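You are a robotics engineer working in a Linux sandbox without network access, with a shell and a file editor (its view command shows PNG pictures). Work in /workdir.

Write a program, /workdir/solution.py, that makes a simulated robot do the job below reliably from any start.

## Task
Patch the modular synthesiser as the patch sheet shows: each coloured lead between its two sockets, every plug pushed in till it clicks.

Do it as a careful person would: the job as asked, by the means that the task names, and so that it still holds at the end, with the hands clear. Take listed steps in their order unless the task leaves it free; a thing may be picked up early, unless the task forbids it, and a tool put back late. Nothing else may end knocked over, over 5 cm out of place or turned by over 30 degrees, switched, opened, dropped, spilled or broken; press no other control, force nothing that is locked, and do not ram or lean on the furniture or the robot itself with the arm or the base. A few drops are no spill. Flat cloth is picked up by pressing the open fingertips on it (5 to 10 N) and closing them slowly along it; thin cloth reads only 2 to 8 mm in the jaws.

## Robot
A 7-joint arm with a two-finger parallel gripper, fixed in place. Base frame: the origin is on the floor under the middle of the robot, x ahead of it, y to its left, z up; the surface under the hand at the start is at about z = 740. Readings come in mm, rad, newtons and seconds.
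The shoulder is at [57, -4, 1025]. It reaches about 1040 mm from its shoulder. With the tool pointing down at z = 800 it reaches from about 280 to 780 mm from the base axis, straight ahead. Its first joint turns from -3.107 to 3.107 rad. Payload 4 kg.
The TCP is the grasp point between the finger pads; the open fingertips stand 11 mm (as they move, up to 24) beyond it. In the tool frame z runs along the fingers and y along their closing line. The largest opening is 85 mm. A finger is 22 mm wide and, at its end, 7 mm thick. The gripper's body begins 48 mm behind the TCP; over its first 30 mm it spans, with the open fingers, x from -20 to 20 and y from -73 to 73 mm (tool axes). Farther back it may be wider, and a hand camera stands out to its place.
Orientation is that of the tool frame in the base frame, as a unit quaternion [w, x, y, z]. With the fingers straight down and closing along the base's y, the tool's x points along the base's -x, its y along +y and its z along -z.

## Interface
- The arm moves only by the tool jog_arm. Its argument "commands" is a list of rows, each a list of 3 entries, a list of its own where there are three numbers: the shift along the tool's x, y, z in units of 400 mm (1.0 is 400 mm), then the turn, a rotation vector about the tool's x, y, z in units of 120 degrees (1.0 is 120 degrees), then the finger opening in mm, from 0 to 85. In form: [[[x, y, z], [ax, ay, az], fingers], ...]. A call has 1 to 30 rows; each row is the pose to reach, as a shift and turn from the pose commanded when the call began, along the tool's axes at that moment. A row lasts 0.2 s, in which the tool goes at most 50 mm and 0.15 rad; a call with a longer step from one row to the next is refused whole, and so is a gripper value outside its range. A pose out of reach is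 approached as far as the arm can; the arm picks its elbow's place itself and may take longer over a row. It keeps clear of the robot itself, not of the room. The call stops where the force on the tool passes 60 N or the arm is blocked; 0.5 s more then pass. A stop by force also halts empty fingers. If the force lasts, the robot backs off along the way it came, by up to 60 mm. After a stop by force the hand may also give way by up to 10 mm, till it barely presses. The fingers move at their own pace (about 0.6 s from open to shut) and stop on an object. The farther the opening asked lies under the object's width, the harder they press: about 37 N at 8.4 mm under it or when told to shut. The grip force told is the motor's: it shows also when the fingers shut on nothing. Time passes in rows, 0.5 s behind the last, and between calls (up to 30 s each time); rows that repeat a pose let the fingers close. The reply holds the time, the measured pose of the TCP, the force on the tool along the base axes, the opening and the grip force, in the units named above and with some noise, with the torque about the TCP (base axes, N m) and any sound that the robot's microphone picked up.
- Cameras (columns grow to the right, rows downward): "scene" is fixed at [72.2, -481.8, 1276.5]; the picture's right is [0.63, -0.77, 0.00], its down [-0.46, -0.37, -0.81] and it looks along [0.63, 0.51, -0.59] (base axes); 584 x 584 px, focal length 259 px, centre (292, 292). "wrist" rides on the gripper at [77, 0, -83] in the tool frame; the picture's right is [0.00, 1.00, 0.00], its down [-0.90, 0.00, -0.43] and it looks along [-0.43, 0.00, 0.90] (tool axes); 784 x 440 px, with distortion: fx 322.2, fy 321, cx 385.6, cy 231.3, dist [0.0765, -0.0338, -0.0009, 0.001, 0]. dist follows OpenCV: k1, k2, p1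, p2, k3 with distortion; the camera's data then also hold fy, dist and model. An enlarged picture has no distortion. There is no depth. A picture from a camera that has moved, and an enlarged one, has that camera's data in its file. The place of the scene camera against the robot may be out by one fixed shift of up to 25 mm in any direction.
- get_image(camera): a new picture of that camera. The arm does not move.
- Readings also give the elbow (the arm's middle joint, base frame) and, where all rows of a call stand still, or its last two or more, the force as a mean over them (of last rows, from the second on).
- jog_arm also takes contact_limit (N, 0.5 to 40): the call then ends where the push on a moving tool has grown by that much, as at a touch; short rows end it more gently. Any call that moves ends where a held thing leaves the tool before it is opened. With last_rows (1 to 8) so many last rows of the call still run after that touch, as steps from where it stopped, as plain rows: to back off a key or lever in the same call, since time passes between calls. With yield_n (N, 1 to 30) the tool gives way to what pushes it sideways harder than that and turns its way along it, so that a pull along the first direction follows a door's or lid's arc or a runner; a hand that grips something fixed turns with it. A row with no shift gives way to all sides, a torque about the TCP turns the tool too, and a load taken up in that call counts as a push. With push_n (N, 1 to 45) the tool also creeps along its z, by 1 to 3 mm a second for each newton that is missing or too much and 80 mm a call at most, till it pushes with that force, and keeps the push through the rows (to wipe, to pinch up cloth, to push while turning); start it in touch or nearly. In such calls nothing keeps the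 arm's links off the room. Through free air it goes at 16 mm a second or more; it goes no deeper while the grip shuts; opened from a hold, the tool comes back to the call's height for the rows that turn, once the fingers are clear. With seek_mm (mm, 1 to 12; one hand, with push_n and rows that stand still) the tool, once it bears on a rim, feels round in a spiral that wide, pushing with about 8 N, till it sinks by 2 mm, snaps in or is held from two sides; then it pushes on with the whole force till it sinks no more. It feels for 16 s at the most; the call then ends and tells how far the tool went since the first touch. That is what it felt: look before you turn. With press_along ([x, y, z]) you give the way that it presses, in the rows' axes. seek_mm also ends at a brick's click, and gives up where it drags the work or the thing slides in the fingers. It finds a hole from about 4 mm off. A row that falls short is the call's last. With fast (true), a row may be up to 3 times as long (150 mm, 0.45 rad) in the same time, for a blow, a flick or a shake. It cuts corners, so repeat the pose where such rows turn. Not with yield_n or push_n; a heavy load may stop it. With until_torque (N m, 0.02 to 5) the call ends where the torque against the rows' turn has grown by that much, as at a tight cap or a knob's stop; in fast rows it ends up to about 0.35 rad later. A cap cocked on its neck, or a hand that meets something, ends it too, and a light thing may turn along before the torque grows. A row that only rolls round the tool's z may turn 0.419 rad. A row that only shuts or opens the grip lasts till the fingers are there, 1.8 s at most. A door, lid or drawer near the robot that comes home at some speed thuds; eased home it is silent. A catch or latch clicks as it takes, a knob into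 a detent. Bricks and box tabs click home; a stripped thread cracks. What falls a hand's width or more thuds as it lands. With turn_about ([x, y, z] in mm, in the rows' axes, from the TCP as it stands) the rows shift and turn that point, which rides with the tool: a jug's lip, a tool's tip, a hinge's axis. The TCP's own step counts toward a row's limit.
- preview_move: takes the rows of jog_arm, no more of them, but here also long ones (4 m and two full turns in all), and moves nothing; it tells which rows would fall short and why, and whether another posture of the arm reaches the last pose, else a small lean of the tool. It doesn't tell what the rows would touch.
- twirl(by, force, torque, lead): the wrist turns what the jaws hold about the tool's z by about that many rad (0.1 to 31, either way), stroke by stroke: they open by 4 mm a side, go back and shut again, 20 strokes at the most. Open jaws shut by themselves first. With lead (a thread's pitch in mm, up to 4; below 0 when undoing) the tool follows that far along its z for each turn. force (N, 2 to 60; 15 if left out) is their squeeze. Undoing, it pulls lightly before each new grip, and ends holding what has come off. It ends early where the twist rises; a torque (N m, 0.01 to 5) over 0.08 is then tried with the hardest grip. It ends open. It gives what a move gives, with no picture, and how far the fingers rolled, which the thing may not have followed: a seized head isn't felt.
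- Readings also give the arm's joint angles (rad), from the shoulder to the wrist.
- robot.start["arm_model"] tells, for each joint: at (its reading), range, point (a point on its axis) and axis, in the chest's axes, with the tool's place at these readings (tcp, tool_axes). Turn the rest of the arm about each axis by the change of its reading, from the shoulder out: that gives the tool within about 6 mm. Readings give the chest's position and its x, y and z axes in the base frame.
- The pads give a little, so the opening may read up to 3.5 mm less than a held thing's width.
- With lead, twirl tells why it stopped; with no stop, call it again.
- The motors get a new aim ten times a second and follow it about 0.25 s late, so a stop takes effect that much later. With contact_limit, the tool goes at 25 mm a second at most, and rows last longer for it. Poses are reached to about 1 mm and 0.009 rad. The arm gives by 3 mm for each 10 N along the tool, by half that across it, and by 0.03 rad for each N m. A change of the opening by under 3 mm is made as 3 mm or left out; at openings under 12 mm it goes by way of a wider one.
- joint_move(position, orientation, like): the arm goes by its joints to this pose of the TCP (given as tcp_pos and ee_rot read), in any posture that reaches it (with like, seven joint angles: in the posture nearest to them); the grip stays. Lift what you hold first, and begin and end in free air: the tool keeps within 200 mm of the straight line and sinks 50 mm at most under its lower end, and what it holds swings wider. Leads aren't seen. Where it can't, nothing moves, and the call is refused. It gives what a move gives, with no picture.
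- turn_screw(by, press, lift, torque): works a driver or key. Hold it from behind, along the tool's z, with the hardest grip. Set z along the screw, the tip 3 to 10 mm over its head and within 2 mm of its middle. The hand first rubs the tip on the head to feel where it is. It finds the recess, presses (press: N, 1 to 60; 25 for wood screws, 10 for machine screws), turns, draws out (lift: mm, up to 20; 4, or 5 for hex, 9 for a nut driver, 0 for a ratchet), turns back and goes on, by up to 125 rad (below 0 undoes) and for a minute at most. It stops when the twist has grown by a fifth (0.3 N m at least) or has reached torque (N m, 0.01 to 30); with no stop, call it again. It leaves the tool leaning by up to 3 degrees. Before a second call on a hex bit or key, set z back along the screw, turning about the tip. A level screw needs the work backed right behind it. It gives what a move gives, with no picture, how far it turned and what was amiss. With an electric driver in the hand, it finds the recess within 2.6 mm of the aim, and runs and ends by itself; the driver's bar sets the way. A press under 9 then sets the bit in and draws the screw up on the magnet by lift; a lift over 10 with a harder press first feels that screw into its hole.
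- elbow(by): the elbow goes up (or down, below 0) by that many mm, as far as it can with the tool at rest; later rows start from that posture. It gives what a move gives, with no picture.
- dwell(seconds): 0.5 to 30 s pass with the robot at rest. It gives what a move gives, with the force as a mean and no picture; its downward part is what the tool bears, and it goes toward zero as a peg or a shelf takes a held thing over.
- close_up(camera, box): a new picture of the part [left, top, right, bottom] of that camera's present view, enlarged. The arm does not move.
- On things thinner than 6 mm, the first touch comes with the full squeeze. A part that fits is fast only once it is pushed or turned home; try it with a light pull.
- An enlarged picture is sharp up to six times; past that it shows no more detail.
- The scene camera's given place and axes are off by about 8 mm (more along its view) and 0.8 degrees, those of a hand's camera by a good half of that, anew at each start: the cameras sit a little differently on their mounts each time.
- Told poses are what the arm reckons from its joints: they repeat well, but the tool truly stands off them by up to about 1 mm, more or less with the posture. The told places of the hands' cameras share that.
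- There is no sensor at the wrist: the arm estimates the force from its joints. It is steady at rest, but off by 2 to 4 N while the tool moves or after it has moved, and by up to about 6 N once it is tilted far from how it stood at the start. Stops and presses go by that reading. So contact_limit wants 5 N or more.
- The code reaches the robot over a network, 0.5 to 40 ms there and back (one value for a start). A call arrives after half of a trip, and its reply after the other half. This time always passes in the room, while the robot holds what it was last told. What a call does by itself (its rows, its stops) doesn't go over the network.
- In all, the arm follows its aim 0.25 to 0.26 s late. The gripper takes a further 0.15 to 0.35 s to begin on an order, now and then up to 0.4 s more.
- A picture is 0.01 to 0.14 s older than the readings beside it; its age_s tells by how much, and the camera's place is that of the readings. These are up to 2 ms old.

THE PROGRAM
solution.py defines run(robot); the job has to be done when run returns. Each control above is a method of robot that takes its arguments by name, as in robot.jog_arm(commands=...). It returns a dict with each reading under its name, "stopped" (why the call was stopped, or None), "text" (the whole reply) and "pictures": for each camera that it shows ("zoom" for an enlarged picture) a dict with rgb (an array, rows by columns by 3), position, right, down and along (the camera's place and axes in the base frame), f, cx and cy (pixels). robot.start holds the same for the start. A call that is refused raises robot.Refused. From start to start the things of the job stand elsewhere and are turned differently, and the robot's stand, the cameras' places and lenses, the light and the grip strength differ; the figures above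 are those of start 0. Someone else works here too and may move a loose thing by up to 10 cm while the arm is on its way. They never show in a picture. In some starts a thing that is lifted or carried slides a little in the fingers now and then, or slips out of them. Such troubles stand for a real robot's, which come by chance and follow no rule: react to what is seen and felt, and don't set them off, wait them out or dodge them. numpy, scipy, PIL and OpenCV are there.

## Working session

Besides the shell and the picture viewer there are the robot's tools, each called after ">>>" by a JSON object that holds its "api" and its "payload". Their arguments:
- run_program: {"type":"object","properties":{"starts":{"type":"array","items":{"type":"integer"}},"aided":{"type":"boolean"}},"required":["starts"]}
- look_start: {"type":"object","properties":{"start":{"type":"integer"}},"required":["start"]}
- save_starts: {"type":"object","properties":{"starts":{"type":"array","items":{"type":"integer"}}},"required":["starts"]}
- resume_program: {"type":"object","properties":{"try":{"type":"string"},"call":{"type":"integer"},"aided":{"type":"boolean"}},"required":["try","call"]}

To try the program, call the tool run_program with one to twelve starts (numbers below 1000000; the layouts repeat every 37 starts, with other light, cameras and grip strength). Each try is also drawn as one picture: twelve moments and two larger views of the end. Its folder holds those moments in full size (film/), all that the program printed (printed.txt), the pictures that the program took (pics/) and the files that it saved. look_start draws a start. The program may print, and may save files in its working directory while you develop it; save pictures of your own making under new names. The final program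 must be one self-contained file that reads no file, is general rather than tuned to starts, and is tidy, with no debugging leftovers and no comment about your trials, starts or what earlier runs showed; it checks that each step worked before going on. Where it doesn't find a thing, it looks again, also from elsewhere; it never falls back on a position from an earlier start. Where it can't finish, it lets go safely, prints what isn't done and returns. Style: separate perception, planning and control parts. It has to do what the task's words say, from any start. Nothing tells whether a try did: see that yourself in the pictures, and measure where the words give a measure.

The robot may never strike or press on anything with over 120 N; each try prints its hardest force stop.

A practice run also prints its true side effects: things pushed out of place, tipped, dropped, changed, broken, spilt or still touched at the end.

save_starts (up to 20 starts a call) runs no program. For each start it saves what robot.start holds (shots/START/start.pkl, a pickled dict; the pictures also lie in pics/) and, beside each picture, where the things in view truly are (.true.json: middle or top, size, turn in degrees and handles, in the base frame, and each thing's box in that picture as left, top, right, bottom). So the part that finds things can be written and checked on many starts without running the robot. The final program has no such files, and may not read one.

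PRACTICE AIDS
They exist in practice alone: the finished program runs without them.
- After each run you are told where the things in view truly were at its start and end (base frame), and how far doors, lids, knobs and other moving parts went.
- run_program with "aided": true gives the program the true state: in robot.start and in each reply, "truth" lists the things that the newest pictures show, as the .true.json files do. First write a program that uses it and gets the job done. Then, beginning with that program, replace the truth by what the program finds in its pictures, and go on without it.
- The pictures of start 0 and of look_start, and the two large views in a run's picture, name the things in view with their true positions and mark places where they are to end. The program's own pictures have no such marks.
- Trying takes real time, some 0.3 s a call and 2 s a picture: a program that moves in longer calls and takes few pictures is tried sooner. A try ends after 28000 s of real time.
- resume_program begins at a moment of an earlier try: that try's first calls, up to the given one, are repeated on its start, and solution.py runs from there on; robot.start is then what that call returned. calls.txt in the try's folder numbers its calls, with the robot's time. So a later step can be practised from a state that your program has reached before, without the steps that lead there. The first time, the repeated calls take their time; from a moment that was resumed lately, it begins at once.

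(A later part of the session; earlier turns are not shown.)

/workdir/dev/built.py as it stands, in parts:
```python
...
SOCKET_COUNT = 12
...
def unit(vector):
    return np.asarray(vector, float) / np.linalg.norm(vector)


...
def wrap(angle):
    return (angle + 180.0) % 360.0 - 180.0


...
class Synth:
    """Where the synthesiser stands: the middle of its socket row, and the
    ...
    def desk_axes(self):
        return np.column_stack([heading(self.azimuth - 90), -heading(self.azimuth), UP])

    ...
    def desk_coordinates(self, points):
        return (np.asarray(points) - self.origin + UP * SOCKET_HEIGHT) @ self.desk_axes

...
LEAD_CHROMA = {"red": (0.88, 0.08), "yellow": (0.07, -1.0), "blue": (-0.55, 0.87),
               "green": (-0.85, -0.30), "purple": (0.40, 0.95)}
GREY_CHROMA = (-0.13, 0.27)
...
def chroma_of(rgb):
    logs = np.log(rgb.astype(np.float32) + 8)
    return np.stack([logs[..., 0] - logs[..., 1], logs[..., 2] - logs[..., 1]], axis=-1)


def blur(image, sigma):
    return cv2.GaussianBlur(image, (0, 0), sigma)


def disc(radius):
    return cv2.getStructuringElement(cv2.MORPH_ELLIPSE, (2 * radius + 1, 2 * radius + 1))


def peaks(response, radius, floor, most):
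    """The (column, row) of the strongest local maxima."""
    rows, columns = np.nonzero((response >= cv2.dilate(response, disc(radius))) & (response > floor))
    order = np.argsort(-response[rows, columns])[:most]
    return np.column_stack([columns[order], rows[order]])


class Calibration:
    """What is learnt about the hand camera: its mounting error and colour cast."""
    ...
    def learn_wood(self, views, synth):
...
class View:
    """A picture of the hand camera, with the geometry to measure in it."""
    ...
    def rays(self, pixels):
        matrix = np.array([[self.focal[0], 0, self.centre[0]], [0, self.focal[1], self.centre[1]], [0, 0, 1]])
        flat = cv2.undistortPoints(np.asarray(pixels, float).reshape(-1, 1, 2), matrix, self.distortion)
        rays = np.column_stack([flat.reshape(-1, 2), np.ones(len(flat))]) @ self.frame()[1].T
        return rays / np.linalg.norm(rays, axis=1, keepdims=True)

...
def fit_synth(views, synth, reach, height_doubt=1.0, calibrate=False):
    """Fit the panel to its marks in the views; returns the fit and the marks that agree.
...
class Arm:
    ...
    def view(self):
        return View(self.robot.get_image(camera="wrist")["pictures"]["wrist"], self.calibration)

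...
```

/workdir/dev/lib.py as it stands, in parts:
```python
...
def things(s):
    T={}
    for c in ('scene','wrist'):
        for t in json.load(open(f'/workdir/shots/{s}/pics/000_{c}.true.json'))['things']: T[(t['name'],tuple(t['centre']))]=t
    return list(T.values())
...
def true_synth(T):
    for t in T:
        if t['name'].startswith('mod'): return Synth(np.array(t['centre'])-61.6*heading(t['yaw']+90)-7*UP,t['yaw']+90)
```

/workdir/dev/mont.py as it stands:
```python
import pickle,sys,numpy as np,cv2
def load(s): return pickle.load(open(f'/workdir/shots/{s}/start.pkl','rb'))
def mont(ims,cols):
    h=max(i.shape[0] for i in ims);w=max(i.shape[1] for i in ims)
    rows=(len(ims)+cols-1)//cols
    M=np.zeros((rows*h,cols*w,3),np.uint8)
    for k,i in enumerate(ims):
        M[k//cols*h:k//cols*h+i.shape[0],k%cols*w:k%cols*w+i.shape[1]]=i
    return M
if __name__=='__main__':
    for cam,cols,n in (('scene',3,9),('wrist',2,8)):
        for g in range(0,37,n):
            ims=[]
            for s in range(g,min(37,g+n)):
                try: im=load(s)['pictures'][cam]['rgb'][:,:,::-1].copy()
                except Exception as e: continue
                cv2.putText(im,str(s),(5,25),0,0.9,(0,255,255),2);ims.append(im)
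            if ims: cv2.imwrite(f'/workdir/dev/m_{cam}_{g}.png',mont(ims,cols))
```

```bash
cd /workdir; cat dev/src/20_panel.py dev/src/50_kin.py dev/src/70_arm.py
```

```text
# =============================================================================
# Perception: the front panel
# =============================================================================

def spot_pattern(inner, outer, margin, softness):
    """A ring (or a dot, with no inner radius) on a dark ground, in pixels."""
    half = int(math.ceil(outer + margin))
    radius = np.hypot(*np.mgrid[-half:half + 1, -half:half + 1])
    shape = np.clip(outer - radius + 0.5, 0, 1) * (np.clip(radius - inner + 0.5, 0, 1) if inner else 1)
    return blur(shape.astype(np.float32), softness)


def likeness(image, pattern):
    """The normalised correlation with a pattern, centred on each pixel."""
    half = pattern.shape[0] // 2
    return cv2.copyMakeBorder(cv2.matchTemplate(image, pattern, cv2.TM_CCOEFF_NORMED),
                              half, half, half, half, cv2.BORDER_CONSTANT, value=0)


def redness(view):
    red, green, blue = np.moveaxis(view.rgb.astype(np.float32), -1, 0)
    return red - np.maximum(green, blue)


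def guess_synths(view, socket_z):
    """Likely places of the synthesiser, from the pattern of its lamps and rings."""
    rings = np.max([likeness(view.grey, spot_pattern(r / 2, r, r / 4, 0.9))
                    for r in 4.5 * 1.25 ** np.arange(7)], axis=0)
    red = view.chroma[..., 0]
    lamps = np.max([blur(red, s) - blur(red, 3 * s) for s in (1.0, 2.0, 3.5)], axis=0)
    lamps *= blur(cv2.erode(view.grey, disc(3)), 4) < 0.6 * np.percentile(view.grey, 75)
    lamp_rise = Synth(np.zeros(3), 0).on_panel(LAMPS[0])[2]
    spots = peaks(lamps, 6, 0.12, 40)
    if len(spots) < 2:
        return []
    spots = view.at_height(spots, socket_z + lamp_rise)
    rings, lamps = cv2.dilate(rings, disc(3)), cv2.dilate(np.minimum(lamps / 0.25, 1), disc(3))
    guesses = []
    for left, right in itertools.permutations(spots, 2):
        azimuth, gap = azimuth_of(right - left) + 90, np.linalg.norm(right - left)
        if heading(azimuth) @ (left - view.place) <= 0:
            continue
        for first, second in itertools.combinations(LAMPS, 2):
            if abs(gap / (second[0] - first[0]) - 1) < 0.07:
                origin = (left + right) / 2 - Synth(np.zeros(3), azimuth).on_panel((first + second) / 2)
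                synth = Synth(origin, azimuth)
                score = (np.maximum(view.sample(rings, synth.on_panel(RINGS[None])) - 0.45, 0).sum()
                         + view.sample(lamps, synth.on_panel(LAMPS[None])).sum())
                guesses.append((score, synth))
    return [synth for _, synth in sorted(guesses, key=lambda guess: -guess[0])[:5]]


def match_marks(view, synth, reach):
    """Rings, lamps and screws near their expected places: (panel points, pixels)."""
    scale = 4.0
    softness = scale * max(0.35, 0.9 * view.mm_per_pixel(synth.origin))
    kinds = [(RINGS, view.grey, spot_pattern(3.7 * scale, 7.4 * scale, 2 * scale, softness), reach),
             (LAMPS, redness(view), spot_pattern(0, 2.8 * scale, 3 * scale, softness), reach)]
    if reach < 4:
        kinds.append((SCREWS, view.grey, spot_pattern(0, 2.2 * scale, 1.2 * scale, softness), 2.5))
    marks, pixels = [], []
    for points, image, pattern, leeway in kinds:
        slack = int(leeway * scale)
        half = pattern.shape[0] // 2 + slack
        rows, columns = np.mgrid[-half:half + 1, -half:half + 1] / scale
        window = np.stack([columns, rows, 0 * rows], axis=-1)
        for point in points[view.shows(synth.on_panel(points), border=6)]:
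            patch = view.sample(image, synth.on_panel(point + window))
            match = cv2.matchTemplate(patch, pattern, cv2.TM_CCOEFF_NORMED)
            _, best, _, (x, y) = cv2.minMaxLoc(match)
            if best < 0.8 or np.ptp(patch) < 15 or min(x, y) < 1 or max(x, y) > 2 * slack - 1:
                continue
            finer = [(a - c) / (2 * (a - 2 * b + c) - 1e-9)
                     for a, b, c in (match[y, x - 1:x + 2], match[y - 1:y + 2, x])]
            found = point + np.array([x + finer[0] - slack, y + finer[1] - slack, 0]) / scale
            marks.append(point)
            pixels.append(view.project(synth.on_panel(found)))
    return np.reshape(marks, (-1, 3)), np.reshape(pixels, (-1, 2))


def fit_synth(views, synth, reach, height_doubt=1.0, calibrate=False):
    """Fit the panel to its marks in the views; returns the fit and the marks that agree.

    With calibrate, the camera's mounting error is fitted too.
    """
    calibration = views[0].calibration
    matches = [match_marks(view, synth, reach) for view in views]
    marks = np.vstack([found for found, _ in matches])
    if len(marks) < 3:
        return synth, marks[:0]
    doubt = np.array([30, 30, height_doubt, 10] + [4.0] * 3 + [0.008] * 3)[:10 if calibrate else 4]

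    def errors(values):
        trial = Synth(synth.origin + values[:3], synth.azimuth + values[3])
        mount = values[4:] if calibrate else None
        return np.vstack([(view.project(trial.on_panel(found), mount) - pixels) * view.mm_per_pixel(synth.origin)
                          for view, (found, pixels) in zip(views, matches)])

    start = np.concatenate([np.zeros(4), calibration.mount])[:len(doubt)]
    values = least_squares(lambda v: np.concatenate([errors(v).ravel() / 0.6, v / doubt]),
                           start, loss="soft_l1", x_scale=doubt).x
    agreeing = marks[np.linalg.norm(errors(values), axis=1) < (4.0 if reach > 4 else 2.0)]
    if calibrate:
        calibration.mount = values[4:]
    return Synth(synth.origin + values[:3], synth.azimuth + values[3]), agreeing


def count_of(kind, marks):
    return int(np.isin(marks[:, 1], kind[:, 1]).sum())


def find_synth(view, known=None):
    """The synthesiser as one picture shows it, or None.

    A known place is tried first; its height is then taken as measured.
    """
    socket_z = known.origin[2] if known else NOMINAL_DESK_Z + SOCKET_HEIGHT
    height_doubt = 0.3 if known else 10.0

    def guesses():
        if known:
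            yield known
        yield from guess_synths(view, socket_z)

    for guess in guesses():
        synth, _ = fit_synth([view], guess, 9, height_doubt)
        synth, marks = fit_synth([view], synth, 3.5, height_doubt)
        if count_of(LAMPS, marks) >= 3 and len(marks) >= 9:
            return synth
    return None


# =============================================================================
# Planning: the arm
# =============================================================================

UPPER_ARM, FOREARM, HAND_LENGTH = 421.0, 314.4, 309.5
WRIST_NEAREST, WRIST_FARTHEST = 275.0, 722.0
MAST_PLACE, MAST_CLEARANCE = np.array([-58.0, 170.0]), 92.0
ROW_TURN = 8.0


def block_corners(xs, ys, zs):
    return list(itertools.product(xs, ys, zs))


def hand_outline(opening):
    """Points on the outside of the hand and wrist, in tool axes."""
    outer = opening / 2 + FINGER_THICKNESS
    knuckle = 62 + opening * 0.14
    rim = [(42 * math.cos(a), 42 * math.sin(a), z)
           for a in np.arange(0, 6.28, 0.785) for z in (-100, -160, -230, -300, -350)]
    return np.array(
        block_corners((-11, 11), (-opening / 2 - 7, opening / 2 + 7), (FINGER_TIP,))
        + block_corners((-11, 11), (-outer, outer), (15, 0))
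        + block_corners((-18, 18), (-outer - 14, outer + 14), (-15,))
        + block_corners((-20, 20), (-knuckle, -30, 0, 30, knuckle), (-50, -75))
        + block_corners((-53, -30), (-16, 16), (-80, -120))
        + [(x, y, z) for x, z in ((63, -94), (87, -80), (98, -103)) for y in (-14, 14)]
        + block_corners((40, 76), (-46, 0, 46), (-140, -165)) + rim, float)


class Kinematics:
    """A model of the arm and of the way its controller follows a path."""

    def __init__(self, start):
        model = start["arm_model"]
        chest, chest_axes = np.array(start["chest position"]), np.array(start["chest axes"]).T
        self.rest = np.array(model["at"])
        self.points = np.array(model["point"]) @ chest_axes.T + chest
        self.joint_axes = np.array([unit(chest_axes @ axis) for axis in model["axis"]])
        self.tool_place = chest_axes @ model["tcp"] + chest
        u, _, vt = np.linalg.svd(chest_axes @ np.array(model["tool_axes"]).T)
        self.tool_axes = u @ vt
        self.shoulder = np.array([*self.points[0, :2], self.points[1, 2]])
        self.limits = np.array(model["range"]) + (0.05, -0.05)
        self.limits[3, 0] = 0.25

    def forward(self, joints):
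        """The tool's place and axes, the Jacobian (per metre), and a point of each joint."""
        turn, shift = np.eye(3), np.zeros(3)
        points, axes = np.empty((7, 3)), np.empty((7, 3))
        for i, (point, axis) in enumerate(zip(self.points, self.joint_axes)):
            points[i], axes[i] = turn @ point + shift, turn @ axis
            turn = turn @ turn_matrix(axis * (joints[i] - self.rest[i]))
            shift = points[i] - turn @ point
        place = turn @ self.tool_place + shift
        return place, turn @ self.tool_axes, np.vstack([np.cross(axes, place - points).T / 1000, axes.T]), points

    def step(self, joints, pose):
        """The joints after a short move to the pose, or None where it falls short."""
        target_axes = pose.axes
        for _ in range(8):
            place, axes, jacobian, points = self.forward(joints)
            error = np.concatenate([(pose.place - place) / 1000, cv2.Rodrigues(target_axes @ axes.T)[0].ravel()])
            if np.linalg.norm(error[:3]) < 0.001 and np.linalg.norm(error[3:]) < 0.005:
                return joints if self.clear_of_itself(points, place) else None
            change = self._damped(jacobian, error)
            allowed = np.clip(joints + change, *self.limits.T) - joints
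            stuck = np.abs(allowed - change) > 1e-9
            if stuck.any():
                change = allowed
                change[~stuck] = self._damped(jacobian[:, ~stuck], error - jacobian[:, stuck] @ allowed[stuck])
            joints = np.clip(joints + np.clip(change, -0.25, 0.25), *self.limits.T)
        return None

    @staticmethod
    def _damped(jacobian, error):
        return jacobian.T @ np.linalg.solve(jacobian @ jacobian.T + 1e-4 * np.eye(6), error)

    def clear_of_itself(self, points, tool_place):
        shares = np.linspace(0, 1, 7)[:, None]
        links = np.vstack([a + (b - a) * shares for a, b in ((points[1], points[3]), (points[3], points[5]))])
        hand = points[5] + (tool_place - points[5]) * shares
        return (np.linalg.norm(np.vstack([links, hand])[:, :2] - MAST_PLACE, axis=1).min() > MAST_CLEARANCE
                and np.linalg.norm((hand - self.shoulder)[:, :2], axis=1).min() > 150
                and points[3, 2] > NOMINAL_DESK_Z + 280)

    def follow(self, joints, poses):
        """The joints at the end of a row of nearby poses, or None."""
        for pose in poses:
            joints = self.step(joints, pose)
            if joints is None:
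                return None
        return joints

    def swivelled(self, joints, amount):
        """The same pose with the elbow swung to the right (left, below zero), or None."""
        pose = Pose.from_axes(*self.forward(joints)[:2])
        for _ in range(round(abs(amount) / 0.1)):
            idle = np.linalg.svd(self.forward(joints)[2])[2][-1]
            joints = self.step(joints - 0.1 * np.sign(amount * idle[2]) * idle, pose)
            if joints is None or np.any(np.clip(joints, *self.limits.T) != joints):
                return None
        return joints

    def bearing(self, point):
        return azimuth_of(point - self.shoulder)

    def overreach(self, pose):
        """Positive where the pose is too far out for the arm, negative where too near, else zero."""
        fingers = pose.axes[:, 2]
        wrist = pose.place - fingers * HAND_LENGTH - self.shoulder
        span = np.linalg.norm(wrist)
        if span > WRIST_FARTHEST:
            return 1
        if span < WRIST_NEAREST or np.linalg.norm(wrist[:2]) < 170:
            return -1
        droop = math.acos((span ** 2 + FOREARM ** 2 - UPPER_ARM ** 2) / (2 * span * FOREARM))
        forearm = direction(azimuth_of(wrist), math.degrees(math.asin(wrist[2] / span) - droop))
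        return int(forearm @ fingers < math.cos(self.limits[5, 1] - 0.04))

    def within_reach(self, pose):
        """The pose, moved level toward or away from the shoulder until it is in reach."""
        outward = heading(self.bearing(pose.place))
        side = self.overreach(pose)
        if not side:
            return pose
        short, enough = 0.0, 8.0
        while enough < 400 and self.overreach(pose.shifted(-side * enough * outward)) == side:
            short, enough = enough, enough * 1.5
        for _ in range(5):
            middle = (short + enough) / 2
            if self.overreach(pose.shifted(-side * middle * outward)) == side:
                short = middle
            else:
                enough = middle
        return pose.shifted(-side * enough * outward)


def row_count(first, second, stride):
    turn = np.linalg.norm([second.azimuth - first.azimuth, second.tilt - first.tilt, second.lean - first.lean])
    return max(np.linalg.norm(second.place - first.place) / stride, turn / ROW_TURN)


def resampled(corners, stride):
    """Evenly spaced poses through the corners, without the first one."""
    marks = np.cumsum([0] + [row_count(a, b, stride) + 1e-6 for a, b in zip(corners, corners[1:])])
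    poses = []
    for mark in np.linspace(0, marks[-1], math.ceil(marks[-1]) + 1)[1:]:
        i = min(np.searchsorted(marks, mark), len(corners) - 1)
        poses.append(corners[i - 1].blend(corners[i], (mark - marks[i - 1]) / (marks[i] - marks[i - 1])))
    return poses


def smoothed(start, poses, length):
    """A running mean over the poses; one as long as a hanging plug's swing keeps it still."""
    table = np.array([[*p.place, p.azimuth, p.tilt, p.lean]
                      for p in [start] * (length - 1) + poses + poses[-1:] * (length - 1)])
    means = np.lib.stride_tricks.sliding_window_view(table, length, axis=0).mean(axis=-1)
    return [Pose(row[:3], *row[3:]) for row in means]


# =============================================================================
# Control: the arm
# =============================================================================

MOST_ROWS = 30
WIDE_OPEN = 85.0


class Setback(Exception):
    """A step did not work, and the job is taken up again from a new look."""


class Arm:
    """The robot's controls, in terms of poses."""

    def __init__(self, robot):
        self.robot = robot
        self.reading = robot.start
        self.opening = min(robot.start["width"], WIDE_OPEN)
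        self.calibration = Calibration()

    @property
    def pose(self):
        w, x, y, z = self.reading["ee_rot"]
        return Pose.from_axes(self.reading["tcp_pos"], Rotation.from_quat([x, y, z, w]).as_matrix())

    @property
    def joints(self):
        return np.array(self.reading["joint angles"])

    @property
    def width(self):
        return self.reading["width"]

    @property
    def force(self):
        return np.array(self.reading.get("mean force", self.reading["ft_force"]))

    def jog(self, poses, **options):
        """One call through the poses; returns why it stopped, or None."""
        here = self.pose
        rows = [[(here.to_tool(pose.place) / 400).tolist(),
                 (turn_vector(here.axes.T @ pose.axes) / math.radians(120)).tolist(), self.opening]
                for pose in poses]
        self.reading = self.robot.jog_arm(commands=rows, **options)
        return self.reading["stopped"]

    def follow(self, corners, stride=40.0, smoothing=2, **options):
        """Go through the corners, and raise a Setback where the last is not reached."""
        poses = resampled([self.pose.turned_near(corners[0].azimuth), *corners], stride)
        calls = math.ceil(len(poses) / (MOST_ROWS - smoothing))
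        for part in np.array_split(np.arange(len(poses)), calls):
            part = [poses[i] for i in part]
            rows = smoothed(self.pose.turned_near(part[0].azimuth), part, smoothing)
            stopped = self.jog(rows + rows[-1:], **options)
            here = self.pose.turned_near(part[-1].azimuth)
            if stopped or row_count(here, part[-1], 16) > 0.3:
                raise Setback(stopped or "the arm fell short of a pose")

    def set_opening(self, opening):
        self.opening = opening
        return self.jog([self.pose] * 2)

    def view(self):
        return View(self.robot.get_image(camera="wrist")["pictures"]["wrist"], self.calibration)

    def close_view(self, pixel, zoom):
        """An enlarged picture about that pixel."""
        size = np.array(self.robot.start["pictures"]["wrist"]["rgb"].shape[1::-1])
        half = size / (2 * zoom)
        middle = np.clip(pixel, half, size - half)
        box = [int(round(value)) for value in (*(middle - half), *(middle + half))]
        return View(self.robot.close_up(camera="wrist", box=box)["pictures"]["zoom"], self.calibration)
```

```bash
cd /workdir; cat dev/lib.py dev/logwrap.py dev/ex4.py dev/show.py; ls runs; ls runs/007_start1 runs/007_start1/pics
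```

```text
import glob,pickle,json,time,sys
_src=''.join(open(f).read() for f in sorted(glob.glob('/workdir/dev/src/*.py')))
open('/workdir/dev/built.py','w').write(_src)
sys.path.insert(0,'/workdir/dev')
from built import *
from mont import mont,load
np.set_printoptions(suppress=True,precision=2,linewidth=170)
def things(s):
    T={}
    for c in ('scene','wrist'):
        for t in json.load(open(f'/workdir/shots/{s}/pics/000_{c}.true.json'))['things']: T[(t['name'],tuple(t['centre']))]=t
    return list(T.values())
def true_plug(t):
    a=direction(t['yaw']-90,t['tilt']-90);return Plug(t['name'].split()[0],np.array(t['centre'])-14*a,a)
def true_synth(T):
    for t in T:
        if t['name'].startswith('mod'): return Synth(np.array(t['centre'])-61.6*heading(t['yaw']+90)-7*UP,t['yaw']+90)

class _Rec:
    def __init__(s,robot): s._r=robot;s.start=robot.start;s.Refused=robot.Refused;s.log=[('start',{},s._strip(robot.start))];s.n=0
    def _strip(s,r):
        r=dict(r);r['pictures']={c:{k:v for k,v in p.items() if k!='rgb'} for c,p in r.get('pictures',{}).items()};return r
    def __getattr__(s,name):
        f=getattr(s._r,name)
        def g(**kw):
            r=f(**kw);s.log.append((name,kw,s._strip(r)));return r
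        return g
    def save(s):
        import pickle;pickle.dump(s.log,open('log.pkl','wb'))
def viewpoint(target,azimuth,tilt,distance):
    pose=Pose(np.zeros(3),azimuth,tilt)
    return pose.shifted(target-direction(azimuth,tilt+CAMERA_LEAN-95)*distance-pose.to_base(CAMERA_PLACE))
def run(robot):
    import time;t0=time.time()
    robot=_Rec(robot);arm=Arm(robot);K=Kinematics(robot.start)
    try:
        sy=find_synth(View(robot.start['pictures']['wrist'],arm.calibration))
        def look(target,az,tilt,D):
            for daz,dt in sorted(itertools.product((0,-10,10,-20,20,-35,-50),(0,-10,10,-20)),key=lambda x:abs(x[0])+abs(x[1])):
                g=K.within_reach(viewpoint(target,az+daz,tilt+dt,D));h=arm.pose.turned_near(g.azimuth)
                if g.place[2]<925: continue
                P=[K.within_reach(p) for p in resampled([h,g],40)];q=K.follow(arm.joints,P)
                if q is None: continue
                try: arm.follow(P)
                except Setback as e: print('setback',e,arm.reading['text'])
                print(daz,dt,g.place.round(),arm.joints,(arm.joints-q).round(2));return arm.view()
            print('no pose')
        if sy is None:
            b=K.bearing(arm.pose.place)
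            for d in (0,-30,30):
                v=look(K.shoulder*[1,1,0]+heading(b+d)*560+UP*790,b+d-10,5,430);sy=find_synth(v)
                if sy: break
        V=[]
        for u,w,h,a,t,D in ((-330,40,0,25,5,400),(-60,0,57,-45,25,340),(0,30,40,0,10,400),(0,-260,200,-5,40,480),(60,0,57,30,25,340),(350,40,0,-30,5,400)):
            v=look(sy.on_desk([u,w,h]),sy.azimuth+a,t,D)
            if v: V.append(v)
            if h==200: arm.close_view(v.project(sy.on_desk([u,w,h])),1.5)
        for reach in (9,3.5,3.5): sy,m=fit_synth(V,sy,reach,10,True);print(sy,len(m),arm.calibration.mount.round(4))
        print(time.time()-t0)
    finally: robot.save()
import sys,cv2,glob
sys.path.insert(0,'/workdir/dev')
from mont import mont
# show.py out cols scale files...
out,cols,sc=sys.argv[1],int(sys.argv[2]),float(sys.argv[3])
ims=[]
for f in sys.argv[4:]:
    im=cv2.imread(f)
    if sc!=1: im=cv2.resize(im,None,fx=sc,fy=sc,interpolation=cv2.INTER_AREA if sc<1 else cv2.INTER_CUBIC)
    cv2.putText(im,f.split('/')[-1][:-4],(5,18),0,0.55,(0,255,255),1);ims.append(im)
cv2.imwrite(out,mont(ims,cols))
002_start1
004_start0
005_start0
006_start0
007_start1
007_start13
007_start14
007_start2
007_start24
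007_start7
runs/007_start1:
calls.txt
film
film.png
log.pkl
pics
printed.txt
solution.py

runs/007_start1/pics:
000_scene.json
000_scene.png
000_wrist.json
000_wrist.png
002_wrist.json
002_wrist.png
005_wrist.json
005_wrist.png
007_wrist.json
007_wrist.png
009_wrist.json
009_wrist.png
010_zoom.json
010_zoom.png
013_wrist.json
013_wrist.png
015_wrist.json
015_wrist.png
```

```bash
cd /workdir; python dev/show.py dev/o.png 2 1 runs/007_start1/pics/00[2579]_wrist.png runs/007_start1/pics/010_zoom.png runs/007_start1/pics/013_wrist.png runs/007_start1/pics/015_wrist.png runs/007_start1/pics/000_wrist.png; cat runs/007_start1/printed.txt; cat dev/mont.py
```

```text
0 0 [  77.  598. 1024.] [ 1.248  0.777 -0.766  0.953  0.559  1.508  2.468] [-0.    0.01 -0.01 -0.01  0.01  0.01 -0.  ]
0 0 [184. 514. 991.] [ 1.361  0.595 -0.379  1.354  0.656  1.356  1.222] [-0.01 -0.   -0.01  0.    0.   -0.   -0.  ]
0 0 [ 257.  367. 1055.] [ 0.274  0.323 -1.131  1.656  0.421  1.227  2.398] [-0.31  0.12 -0.48 -0.01  0.2   0.06 -0.19]
0 0 [ 312.  453. 1161.] [ 0.415  0.182 -1.037  1.616  0.749  0.993  2.11 ] [-0.01 -0.   -0.    0.   -0.   -0.01  0.  ]
0 0 [362. 288. 991.] [-0.487  0.759 -1.733  2.011  0.892  0.946  2.848] [ 0.03  0.12 -0.11 -0.    0.15  0.13 -0.16]
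0 0 [ 483.  159. 1024.] [-0.403  0.627 -1.316  1.552  0.668  1.372  2.4  ] [-0.  0. -0.  0.  0. -0. -0.]
Synth(origin=array([360.46685599, 462.22240167, 797.20668309]), azimuth=np.float64(42.49245228330483)) 69 [-4.7710e-01 -2.7867e+00 -2.4031e+00 -1.9000e-03 -2.4000e-03 -4.0000e-04]
Synth(origin=array([360.51886079, 462.31548465, 797.97446674]), azimuth=np.float64(42.526940343907874)) 113 [-5.2810e-01 -2.2596e+00 -2.9371e+00 -1.7000e-03 -2.2000e-03 -3.0000e-04]
Synth(origin=array([360.51973338, 462.31486868, 797.97464916]), azimuth=np.float64(42.5272233457396)) 113 [-5.2550e-01 -2.2587e+00 -2.9382e+00 -1.7000e-03 -2.2000e-03 -3.0000e-04]
13.602104187011719
import pickle,sys,numpy as np,cv2
def load(s): return pickle.load(open(f'/workdir/shots/{s}/start.pkl','rb'))
def mont(ims,cols):
    h=max(i.shape[0] for i in ims);w=max(i.shape[1] for i in ims)
    rows=(len(ims)+cols-1)//cols
    M=np.zeros((rows*h,cols*w,3),np.uint8)
    for k,i in enumerate(ims):
        M[k//cols*h:k//cols*h+i.shape[0],k%cols*w:k%cols*w+i.shape[1]]=i
    return M
if __name__=='__main__':
    for cam,cols,n in (('scene',3,9),('wrist',2,8)):
        for g in range(0,37,n):
            ims=[]
            for s in range(g,min(37,g+n)):
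                try: im=load(s)['pictures'][cam]['rgb'][:,:,::-1].copy()
                except Exception as e: continue
                cv2.putText(im,str(s),(5,25),0,0.9,(0,255,255),2);ims.append(im)
            if ims: cv2.imwrite(f'/workdir/dev/m_{cam}_{g}.png',mont(ims,cols))
```

View /workdir/dev/o.png

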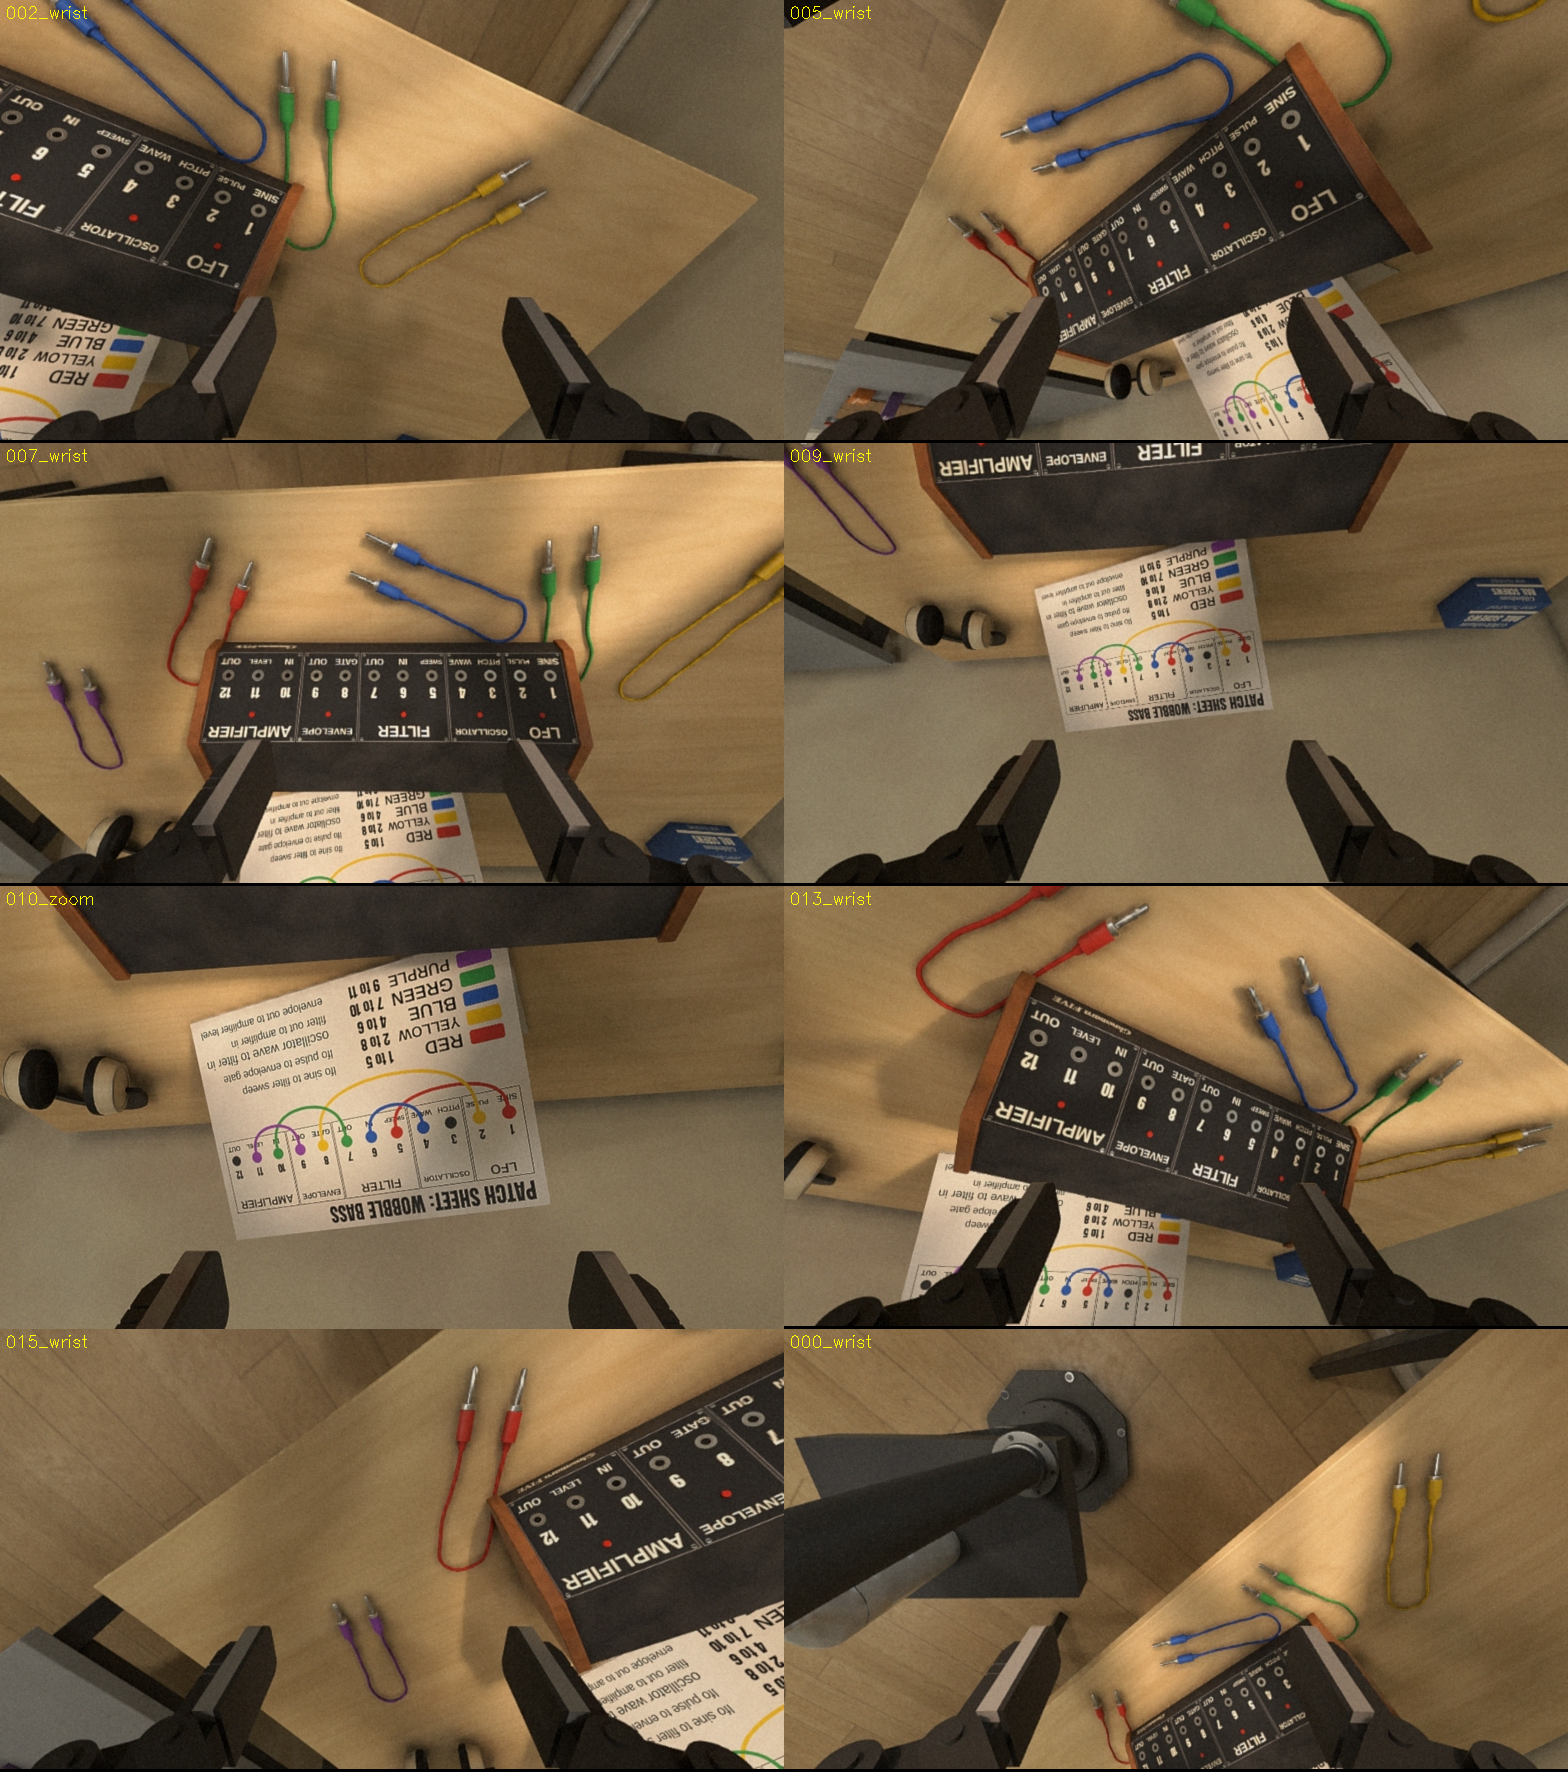

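```bash
cd /workdir; cat > dev/t.py <<'E'
from lib import *
S=pickle.load(open('/workdir/dev/synths.pkl','rb'))
print(type(S), S[0] if not isinstance(S,dict) else list(S.items())[0])
from collections import defaultdict
D=defaultdict(list)
for s in range(37):
    T=things(s);sy=true_synth(T)
    if sy is None:
        o=S[s];sy=Synth(np.array(o[0]),o[1]) if not isinstance(o,Synth) else o
    for t in T:
        n=t['name']
        c=sy.desk_coordinates(np.array(t['centre']))
        D[n].append([*c,wrap(t['yaw']-90-sy.azimuth),*t['size']])
for n,v in D.items():
    v=np.array(v);print(n,len(v),'min',v.min(0).round(),'max',v.max(0).round())
E
cd dev; python t.py; cd ..; python dev/show.py dev/o.png 3 0.6 runs/007_start*/pics/*_zoom.png
```

```text
<class 'dict'> (0, (array([663.37,  19.7 , 796.82]), np.float64(9.432120374621809)))Traceback (most recent call last):
  File "/workdir/dev/t.py", line 13, in <module>
    D[n].append([*c,wrap(t['yaw']-90-sy.azimuth),*t['size']])
                         ~^^^^^^^
KeyError: 'yaw'
```

View /workdir/dev/o.png

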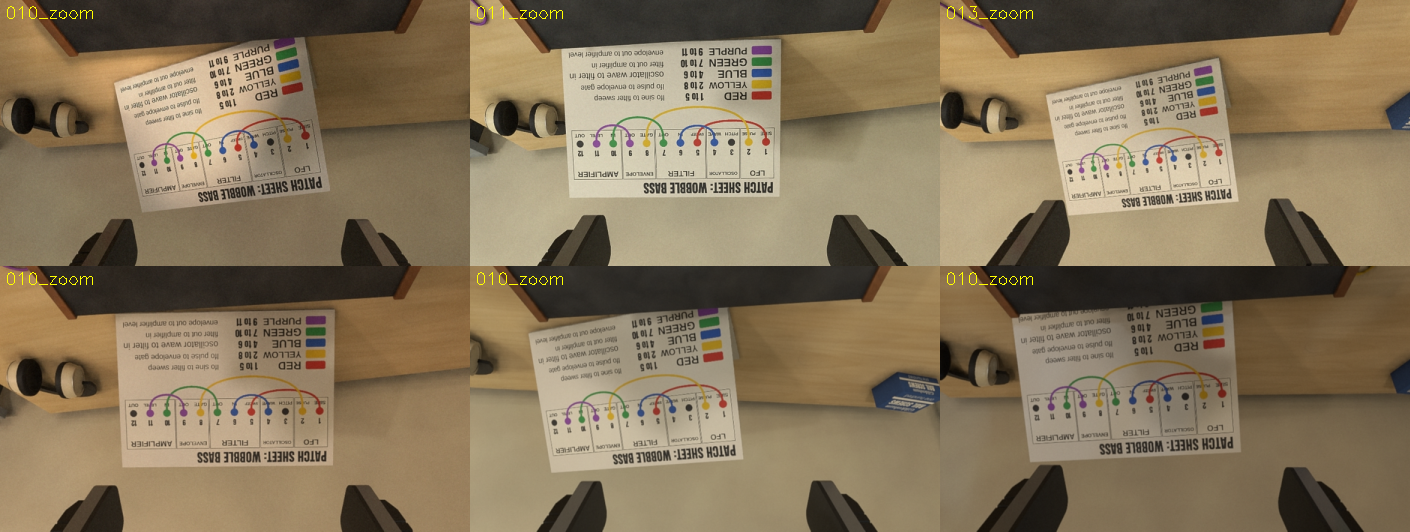

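```bash
cd /workdir/dev; cat > t.py <<'E'
from lib import *
S=pickle.load(open('/workdir/dev/synths.pkl','rb'))
from collections import defaultdict
D=defaultdict(list)
for s in range(37):
    T=things(s);sy=true_synth(T)
    if sy is None:
        o=S[s];sy=Synth(np.array(o[0]),o[1])
    for t in T:
        n=t['name']
        c=sy.desk_coordinates(np.array(t['centre']))
        D[n].append([*c,wrap(t.get('yaw',0)-90-sy.azimuth),*t['size']])
for n,v in D.items():
    v=np.array(v);print(n,len(v),'min',v.min(0).round(),'max',v.max(0).round())
E
python t.py
cat > src/30_sheet.py <<'E'


# =============================================================================
# Perception: the patch sheet
# =============================================================================

def ink_dots(view):
    """Round spots of ink on a light ground: their pixels and radii."""
    dark = blur(view.rgb.min(axis=2).astype(np.float32), 0.7)
    paper = cv2.morphologyEx(dark, cv2.MORPH_CLOSE, disc(14))
    depth = cv2.distanceTransform((dark < 0.62 * paper).astype(np.uint8), cv2.DIST_L2, 5)
    dots = peaks(blur(depth, 1.0), 5, 2.0, 400)
    return dots.astype(float), depth[dots[:, 1], dots[:, 0]]


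def even_rows(dots, radii):
    """Rows of one dot for each socket, alike in size and evenly spaced."""
    for first, second in itertools.permutations(range(len(dots)), 2):
        pitch = np.linalg.norm(dots[second] - dots[first])
        if not 3 < pitch / radii[first] < 7:
            continue
        alike = np.abs(np.log(radii / radii[first])) < 0.45
        row = [first, second]
        while alike[row[-1]] and len(row) < SOCKET_COUNT:
            recent = row[-4:]
            step = (dots[recent[-1]] - dots[recent[0]]) / (len(recent) - 1)
            misses = np.linalg.norm(dots - dots[row[-1]] - step, axis=1)
            if misses.min() > 0.2 * pitch:
                break
            row.append(int(misses.argmin()))
        if len(row) == SOCKET_COUNT:
            yield dots[row]


def ink_colour(chroma):
    """The lead whose colour this is, measured from the paper; None for black."""
    if np.linalg.norm(chroma) < 0.4:
        return None
    return max(LEAD_CHROMA, key=lambda name: unit(np.subtract(LEAD_CHROMA[name], GREY_CHROMA)) @ chroma)


def read_sheet(view, synth):
    """The two sockets of each colour, from the sheet's drawing of the socket row, or None."""
    soft = blur(view.rgb.astype(np.float32), 1.2)
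    paper = cv2.morphologyEx(soft, cv2.MORPH_CLOSE, disc(14))
    chroma = chroma_of(soft) - chroma_of(paper)
    for row in even_rows(*ink_dots(view)):
        left, right = view.rays(row[[0, -1]])
        if (right - left) @ synth.desk_axes[:, 0] < 0:
            continue
        patch = {}
        for number, (x, y) in enumerate(row.astype(int), start=1):
            patch.setdefault(ink_colour(chroma[y, x]), []).append(number)
        patch.pop(None, None)
        if patch and all(len(sockets) == 2 for sockets in patch.values()):
            return {colour: tuple(sockets) for colour, sockets in patch.items()}
    return None
E
cat >> lib.py <<'E'
def pic(f):
    j=json.load(open(f[:-4]+'.json'));j['rgb']=cv2.imread(f)[:,:,::-1].copy();return j
def rlog(d): return pickle.load(open(d+'/log.pkl','rb'))
def run_views(d,cal,kind='wrist'):
    return [View(pic(f),cal) for f in sorted(glob.glob(f'{d}/pics/*_{kind}.png'))]
def survey_of(d):
    cal=Calibration();V=run_views(d,cal)[:7]
    sy=next(s for s in map(find_synth,V) if s)
    for reach in (9,3.5,3.5): sy,m=fit_synth(V,sy,reach,10,True)
    cal.learn_wood(V,sy);return cal,V,sy
E
cat ../runs/007_start1/pics/010_zoom.json; cat > t.py <<'E'
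from lib import *
for d in sorted(glob.glob('/workdir/runs/007_*')):
    cal,V,sy=survey_of(d);t=time.time()
    z=run_views(d,cal,'zoom')[0]
    print(d,cal.wood,read_sheet(z,sy),time.time()-t,[bool(read_sheet(v,sy)) for v in V])
E
python t.py
```

```text
{"position": [223.6, 385.3, 1175.8], "right": [-0.6088, 0.7933, 0.0033], "down": [0.327, 0.2471, 0.9121], "along": [0.7228, 0.5563, -0.4099], "f": 491.9, "cx": 393.6, "cy": 266.0, "age_s": 0.019}/workdir/runs/007_start1 [ 0.23 -0.4 ] None 0.13155341148376465 [False, False, False, False, False, False, False]
/workdir/runs/007_start13 [ 0.14 -0.34] {'red': (1, 5), 'yellow': (2, 8), 'blue': (4, 6), 'green': (7, 10), 'purple': (9, 11)} 0.1527719497680664 [False, False, False, False, True, False, False]
/workdir/runs/007_start14 [ 0.18 -0.37] {'red': (1, 5), 'yellow': (2, 8), 'blue': (4, 6), 'green': (7, 10), 'purple': (9, 11)} 0.1213841438293457 [False, False, False, False, False, False, False]
/workdir/runs/007_start2 [ 0.23 -0.4 ] {'red': (1, 5), 'yellow': (2, 8), 'blue': (4, 6), 'green': (7, 10), 'purple': (9, 11)} 0.1590886116027832 [False, False, False, False, True, False, False]
/workdir/runs/007_start24 [ 0.17 -0.36] {'red': (1, 5), 'yellow': (2, 8), 'blue': (4, 6), 'green': (7, 10), 'purple': (9, 11)} 0.11249041557312012 [False, False, False, False, False, False, False]
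/workdir/runs/007_start7 [ 0.21 -0.37] {'red': (1, 5), 'yellow': (2, 8), 'blue': (4, 6), 'green': (7, 10), 'purple': (9, 11)} 0.11536407470703125 [False, False, False, False, True, False, False]Traceback (most recent call last):
  File "/workdir/dev/t.py", line 12, in <module>
    D[n].append([*c,wrap(t.get('yaw',0)-90-sy.azimuth),*t['size']])
                                                        ~^^^^^^^^
KeyError: 'size'
```

```bash
cd /workdir/dev; cat > t2.py <<'E'
from lib import *
S=pickle.load(open('/workdir/dev/synths.pkl','rb'))
from collections import defaultdict
D=defaultdict(list)
for s in range(37):
    T=things(s);sy=true_synth(T)
    if sy is None:
        o=S[s];sy=Synth(np.array(o[0]),o[1])
    for t in T:
        n=t['name']
        c=sy.desk_coordinates(np.array(t['centre']))
        D[n].append([*c,wrap(t.get('yaw',0)-90-sy.azimuth),*t.get('size',[0,0,0])])
for n,v in D.items():
    v=np.array(v);print(n,len(v),'min',v.min(0).round(),'max',v.max(0).round())
d='/workdir/runs/007_start1';cal,V,sy=survey_of(d);z=run_views(d,cal,'zoom')[0]
dots,r=ink_dots(z);im=cv2.resize(z.rgb[:,:,::-1],None,fx=3,fy=3)
for p,q in zip(dots,r): cv2.circle(im,(int(p[0]*3+1),int(p[1]*3+1)),int(q*3),(255,255,0),1)
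cv2.imwrite('o.png',im[500:1000,600:1700]);print(len(list(even_rows(dots,r))))
E
python t2.py
```

```text
Traceback (most recent call last):
  File "/workdir/dev/t2.py", line 8, in <module>
    o=S[s];sy=Synth(np.array(o[0]),o[1])
      ~^^^
KeyError: 34
```

View /workdir/dev/o.png

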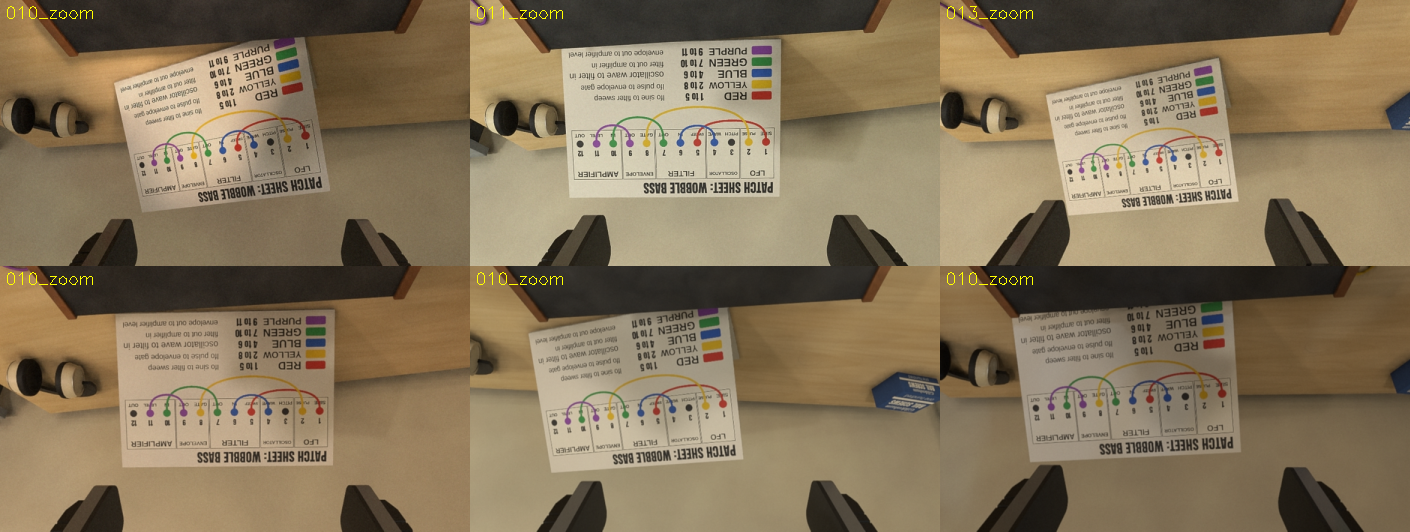

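```bash
cd /workdir/dev; sed -i 's/^        o=S\[s\];sy=/        if s not in S: continue\n        o=S[s];sy=/' t2.py; python t2.py
```

```text
red synthesiser lead 35 min [ 145. -172.   -5. -152.    0.    0.    0.] max [398. 150.  12. -48.   0.   0.   0.]
red synthesiser plug 70 min [ 125.  -54.   -1. -180.   15.   15.   74.] max [373. 268.  16. 178.  15.  15.  74.]
yellow synthesiser lead 35 min [-525. -139.   -5. -152.    0.    0.    0.] max [-337.   98.   12.  -48.    0.    0.    0.]
yellow synthesiser plug 63 min [-487.  -43.   -1. -176.   15.   15.   74.] max [-327.  225.   16.  179.   15.   15.   74.]
blue synthesiser lead 35 min [-160.   56.   -5. -152.    0.    0.    0.] max [ 83. 230.  12. -48.   0.   0.   0.]
blue synthesiser plug 70 min [ -57.   56.   -1. -142.   15.   15.   74.] max [204. 238.  16. -45.  15.  15.  74.]
green synthesiser lead 34 min [-359. -174.   -5. -152.    0.    0.    0.] max [-124.   98.   12.  -48.    0.    0.    0.]
green synthesiser plug 69 min [-362.  -60.   -1. -179.   15.   15.   74.] max [-107.  217.   16.  177.   15.   15.   74.]
purple synthesiser lead 35 min [ 321. -168.   -5. -152.    0.    0.    0.] max [509. 121.  12. -48.   0.   0.   0.]
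purple synthesiser plug 70 min [ 310.  -58.   -1. -179.   15.   15.   74.] max [493. 241.  16. 176.  15.  15.  74.]
modular synthesiser 23 min [  -0.  -62.   64. -180.  460.  167.  128.] max [   0.  -62.   64. -180.  460.  167.  128.]
0
```

View /workdir/dev/o.png

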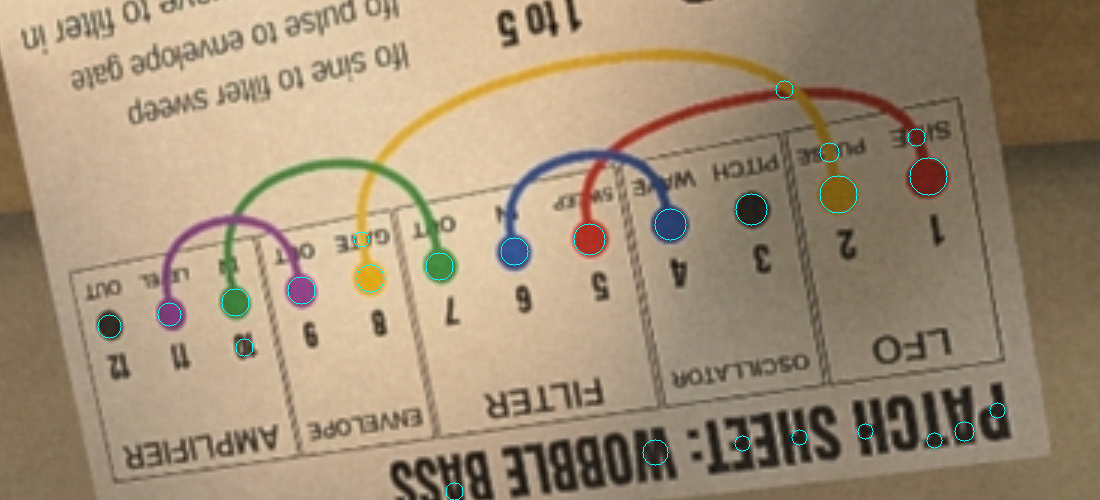

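```bash
cd /workdir/dev; python - <<'E'
s=open('src/30_sheet.py').read()
s=s.replace('''        alike = np.abs(np.log(radii / radii[first])) < 0.45
        row = [first, second]
        while alike[row[-1]] and len(row) < SOCKET_COUNT:
            recent = row[-4:]
''','''        row = [first, second]
        while len(row) < SOCKET_COUNT and 0.6 < radii[row[-1]] / radii[row[-2]] < 1.6:
            recent = row[-3:]
''')
open('src/30_sheet.py','w').write(s)
E
python t.py | cut -c1-170; ls ../runs/005_start0/pics | grep png | tr '\n' ' '; cd ../runs/005_start0/pics; python - <<'E'
import cv2,sys
sys.path.insert(0,'/workdir/dev')
from mont import mont
ims=[]
for n in ('008','010','012','017','020','024','027'):
    im=cv2.imread(n+'_wrist.png')
    if im is None: continue
    ims.append(cv2.resize(im[220:440,320:450],None,fx=2,fy=2,interpolation=cv2.INTER_CUBIC))
ims.append(cv2.imread('021_zoom.png')[:,250:510])
cv2.imwrite('/workdir/dev/o.png',mont(ims,8))
E
```

```text
/workdir/runs/007_start1 [ 0.23 -0.4 ] {'red': (1, 5), 'yellow': (2, 8), 'blue': (4, 6), 'green': (7, 10), 'purple': (9, 11)} 0.13472557067871094 [False, False, False, Fa
/workdir/runs/007_start13 [ 0.14 -0.34] {'red': (1, 5), 'yellow': (2, 8), 'blue': (4, 6), 'green': (7, 10), 'purple': (9, 11)} 0.16248822212219238 [False, False, False, F
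/workdir/runs/007_start14 [ 0.18 -0.37] {'red': (1, 5), 'yellow': (2, 8), 'blue': (4, 6), 'green': (7, 10), 'purple': (9, 11)} 0.12976670265197754 [False, False, False, F
/workdir/runs/007_start2 [ 0.23 -0.4 ] {'red': (1, 5), 'yellow': (2, 8), 'blue': (4, 6), 'green': (7, 10), 'purple': (9, 11)} 0.17529845237731934 [False, False, False, Fa
/workdir/runs/007_start24 [ 0.17 -0.36] {'red': (1, 5), 'yellow': (2, 8), 'blue': (4, 6), 'green': (7, 10), 'purple': (9, 11)} 0.1334366798400879 [False, False, False, Fa
/workdir/runs/007_start7 [ 0.21 -0.37] {'red': (1, 5), 'yellow': (2, 8), 'blue': (4, 6), 'green': (7, 10), 'purple': (9, 11)} 0.13202810287475586 [False, False, False, Fa
000_scene.png 000_wrist.png 003_wrist.png 007_wrist.png 010_wrist.png 012_wrist.png 013_zoom.png 017_wrist.png 020_wrist.png 021_zoom.png 022_zoom.png 024_wrist.png 027_wrist.png 028_zoom.png 032_wrist.png 033_zoom.png 037_wrist.png 040_wrist.png 044_wrist.png 046_wrist.png 047_zoom.png 051_wrist.png 054_wrist.png 055_zoom.png 056_zoom.png 059_wrist.png 062_wrist.png 063_zoom.png 067_wrist.png 068_zoom.png [ WARN:0@0.009] global loadsave.cpp:275 findDecoder imread_('008_wrist.png'): can't open/read file: check file path/integrity
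```

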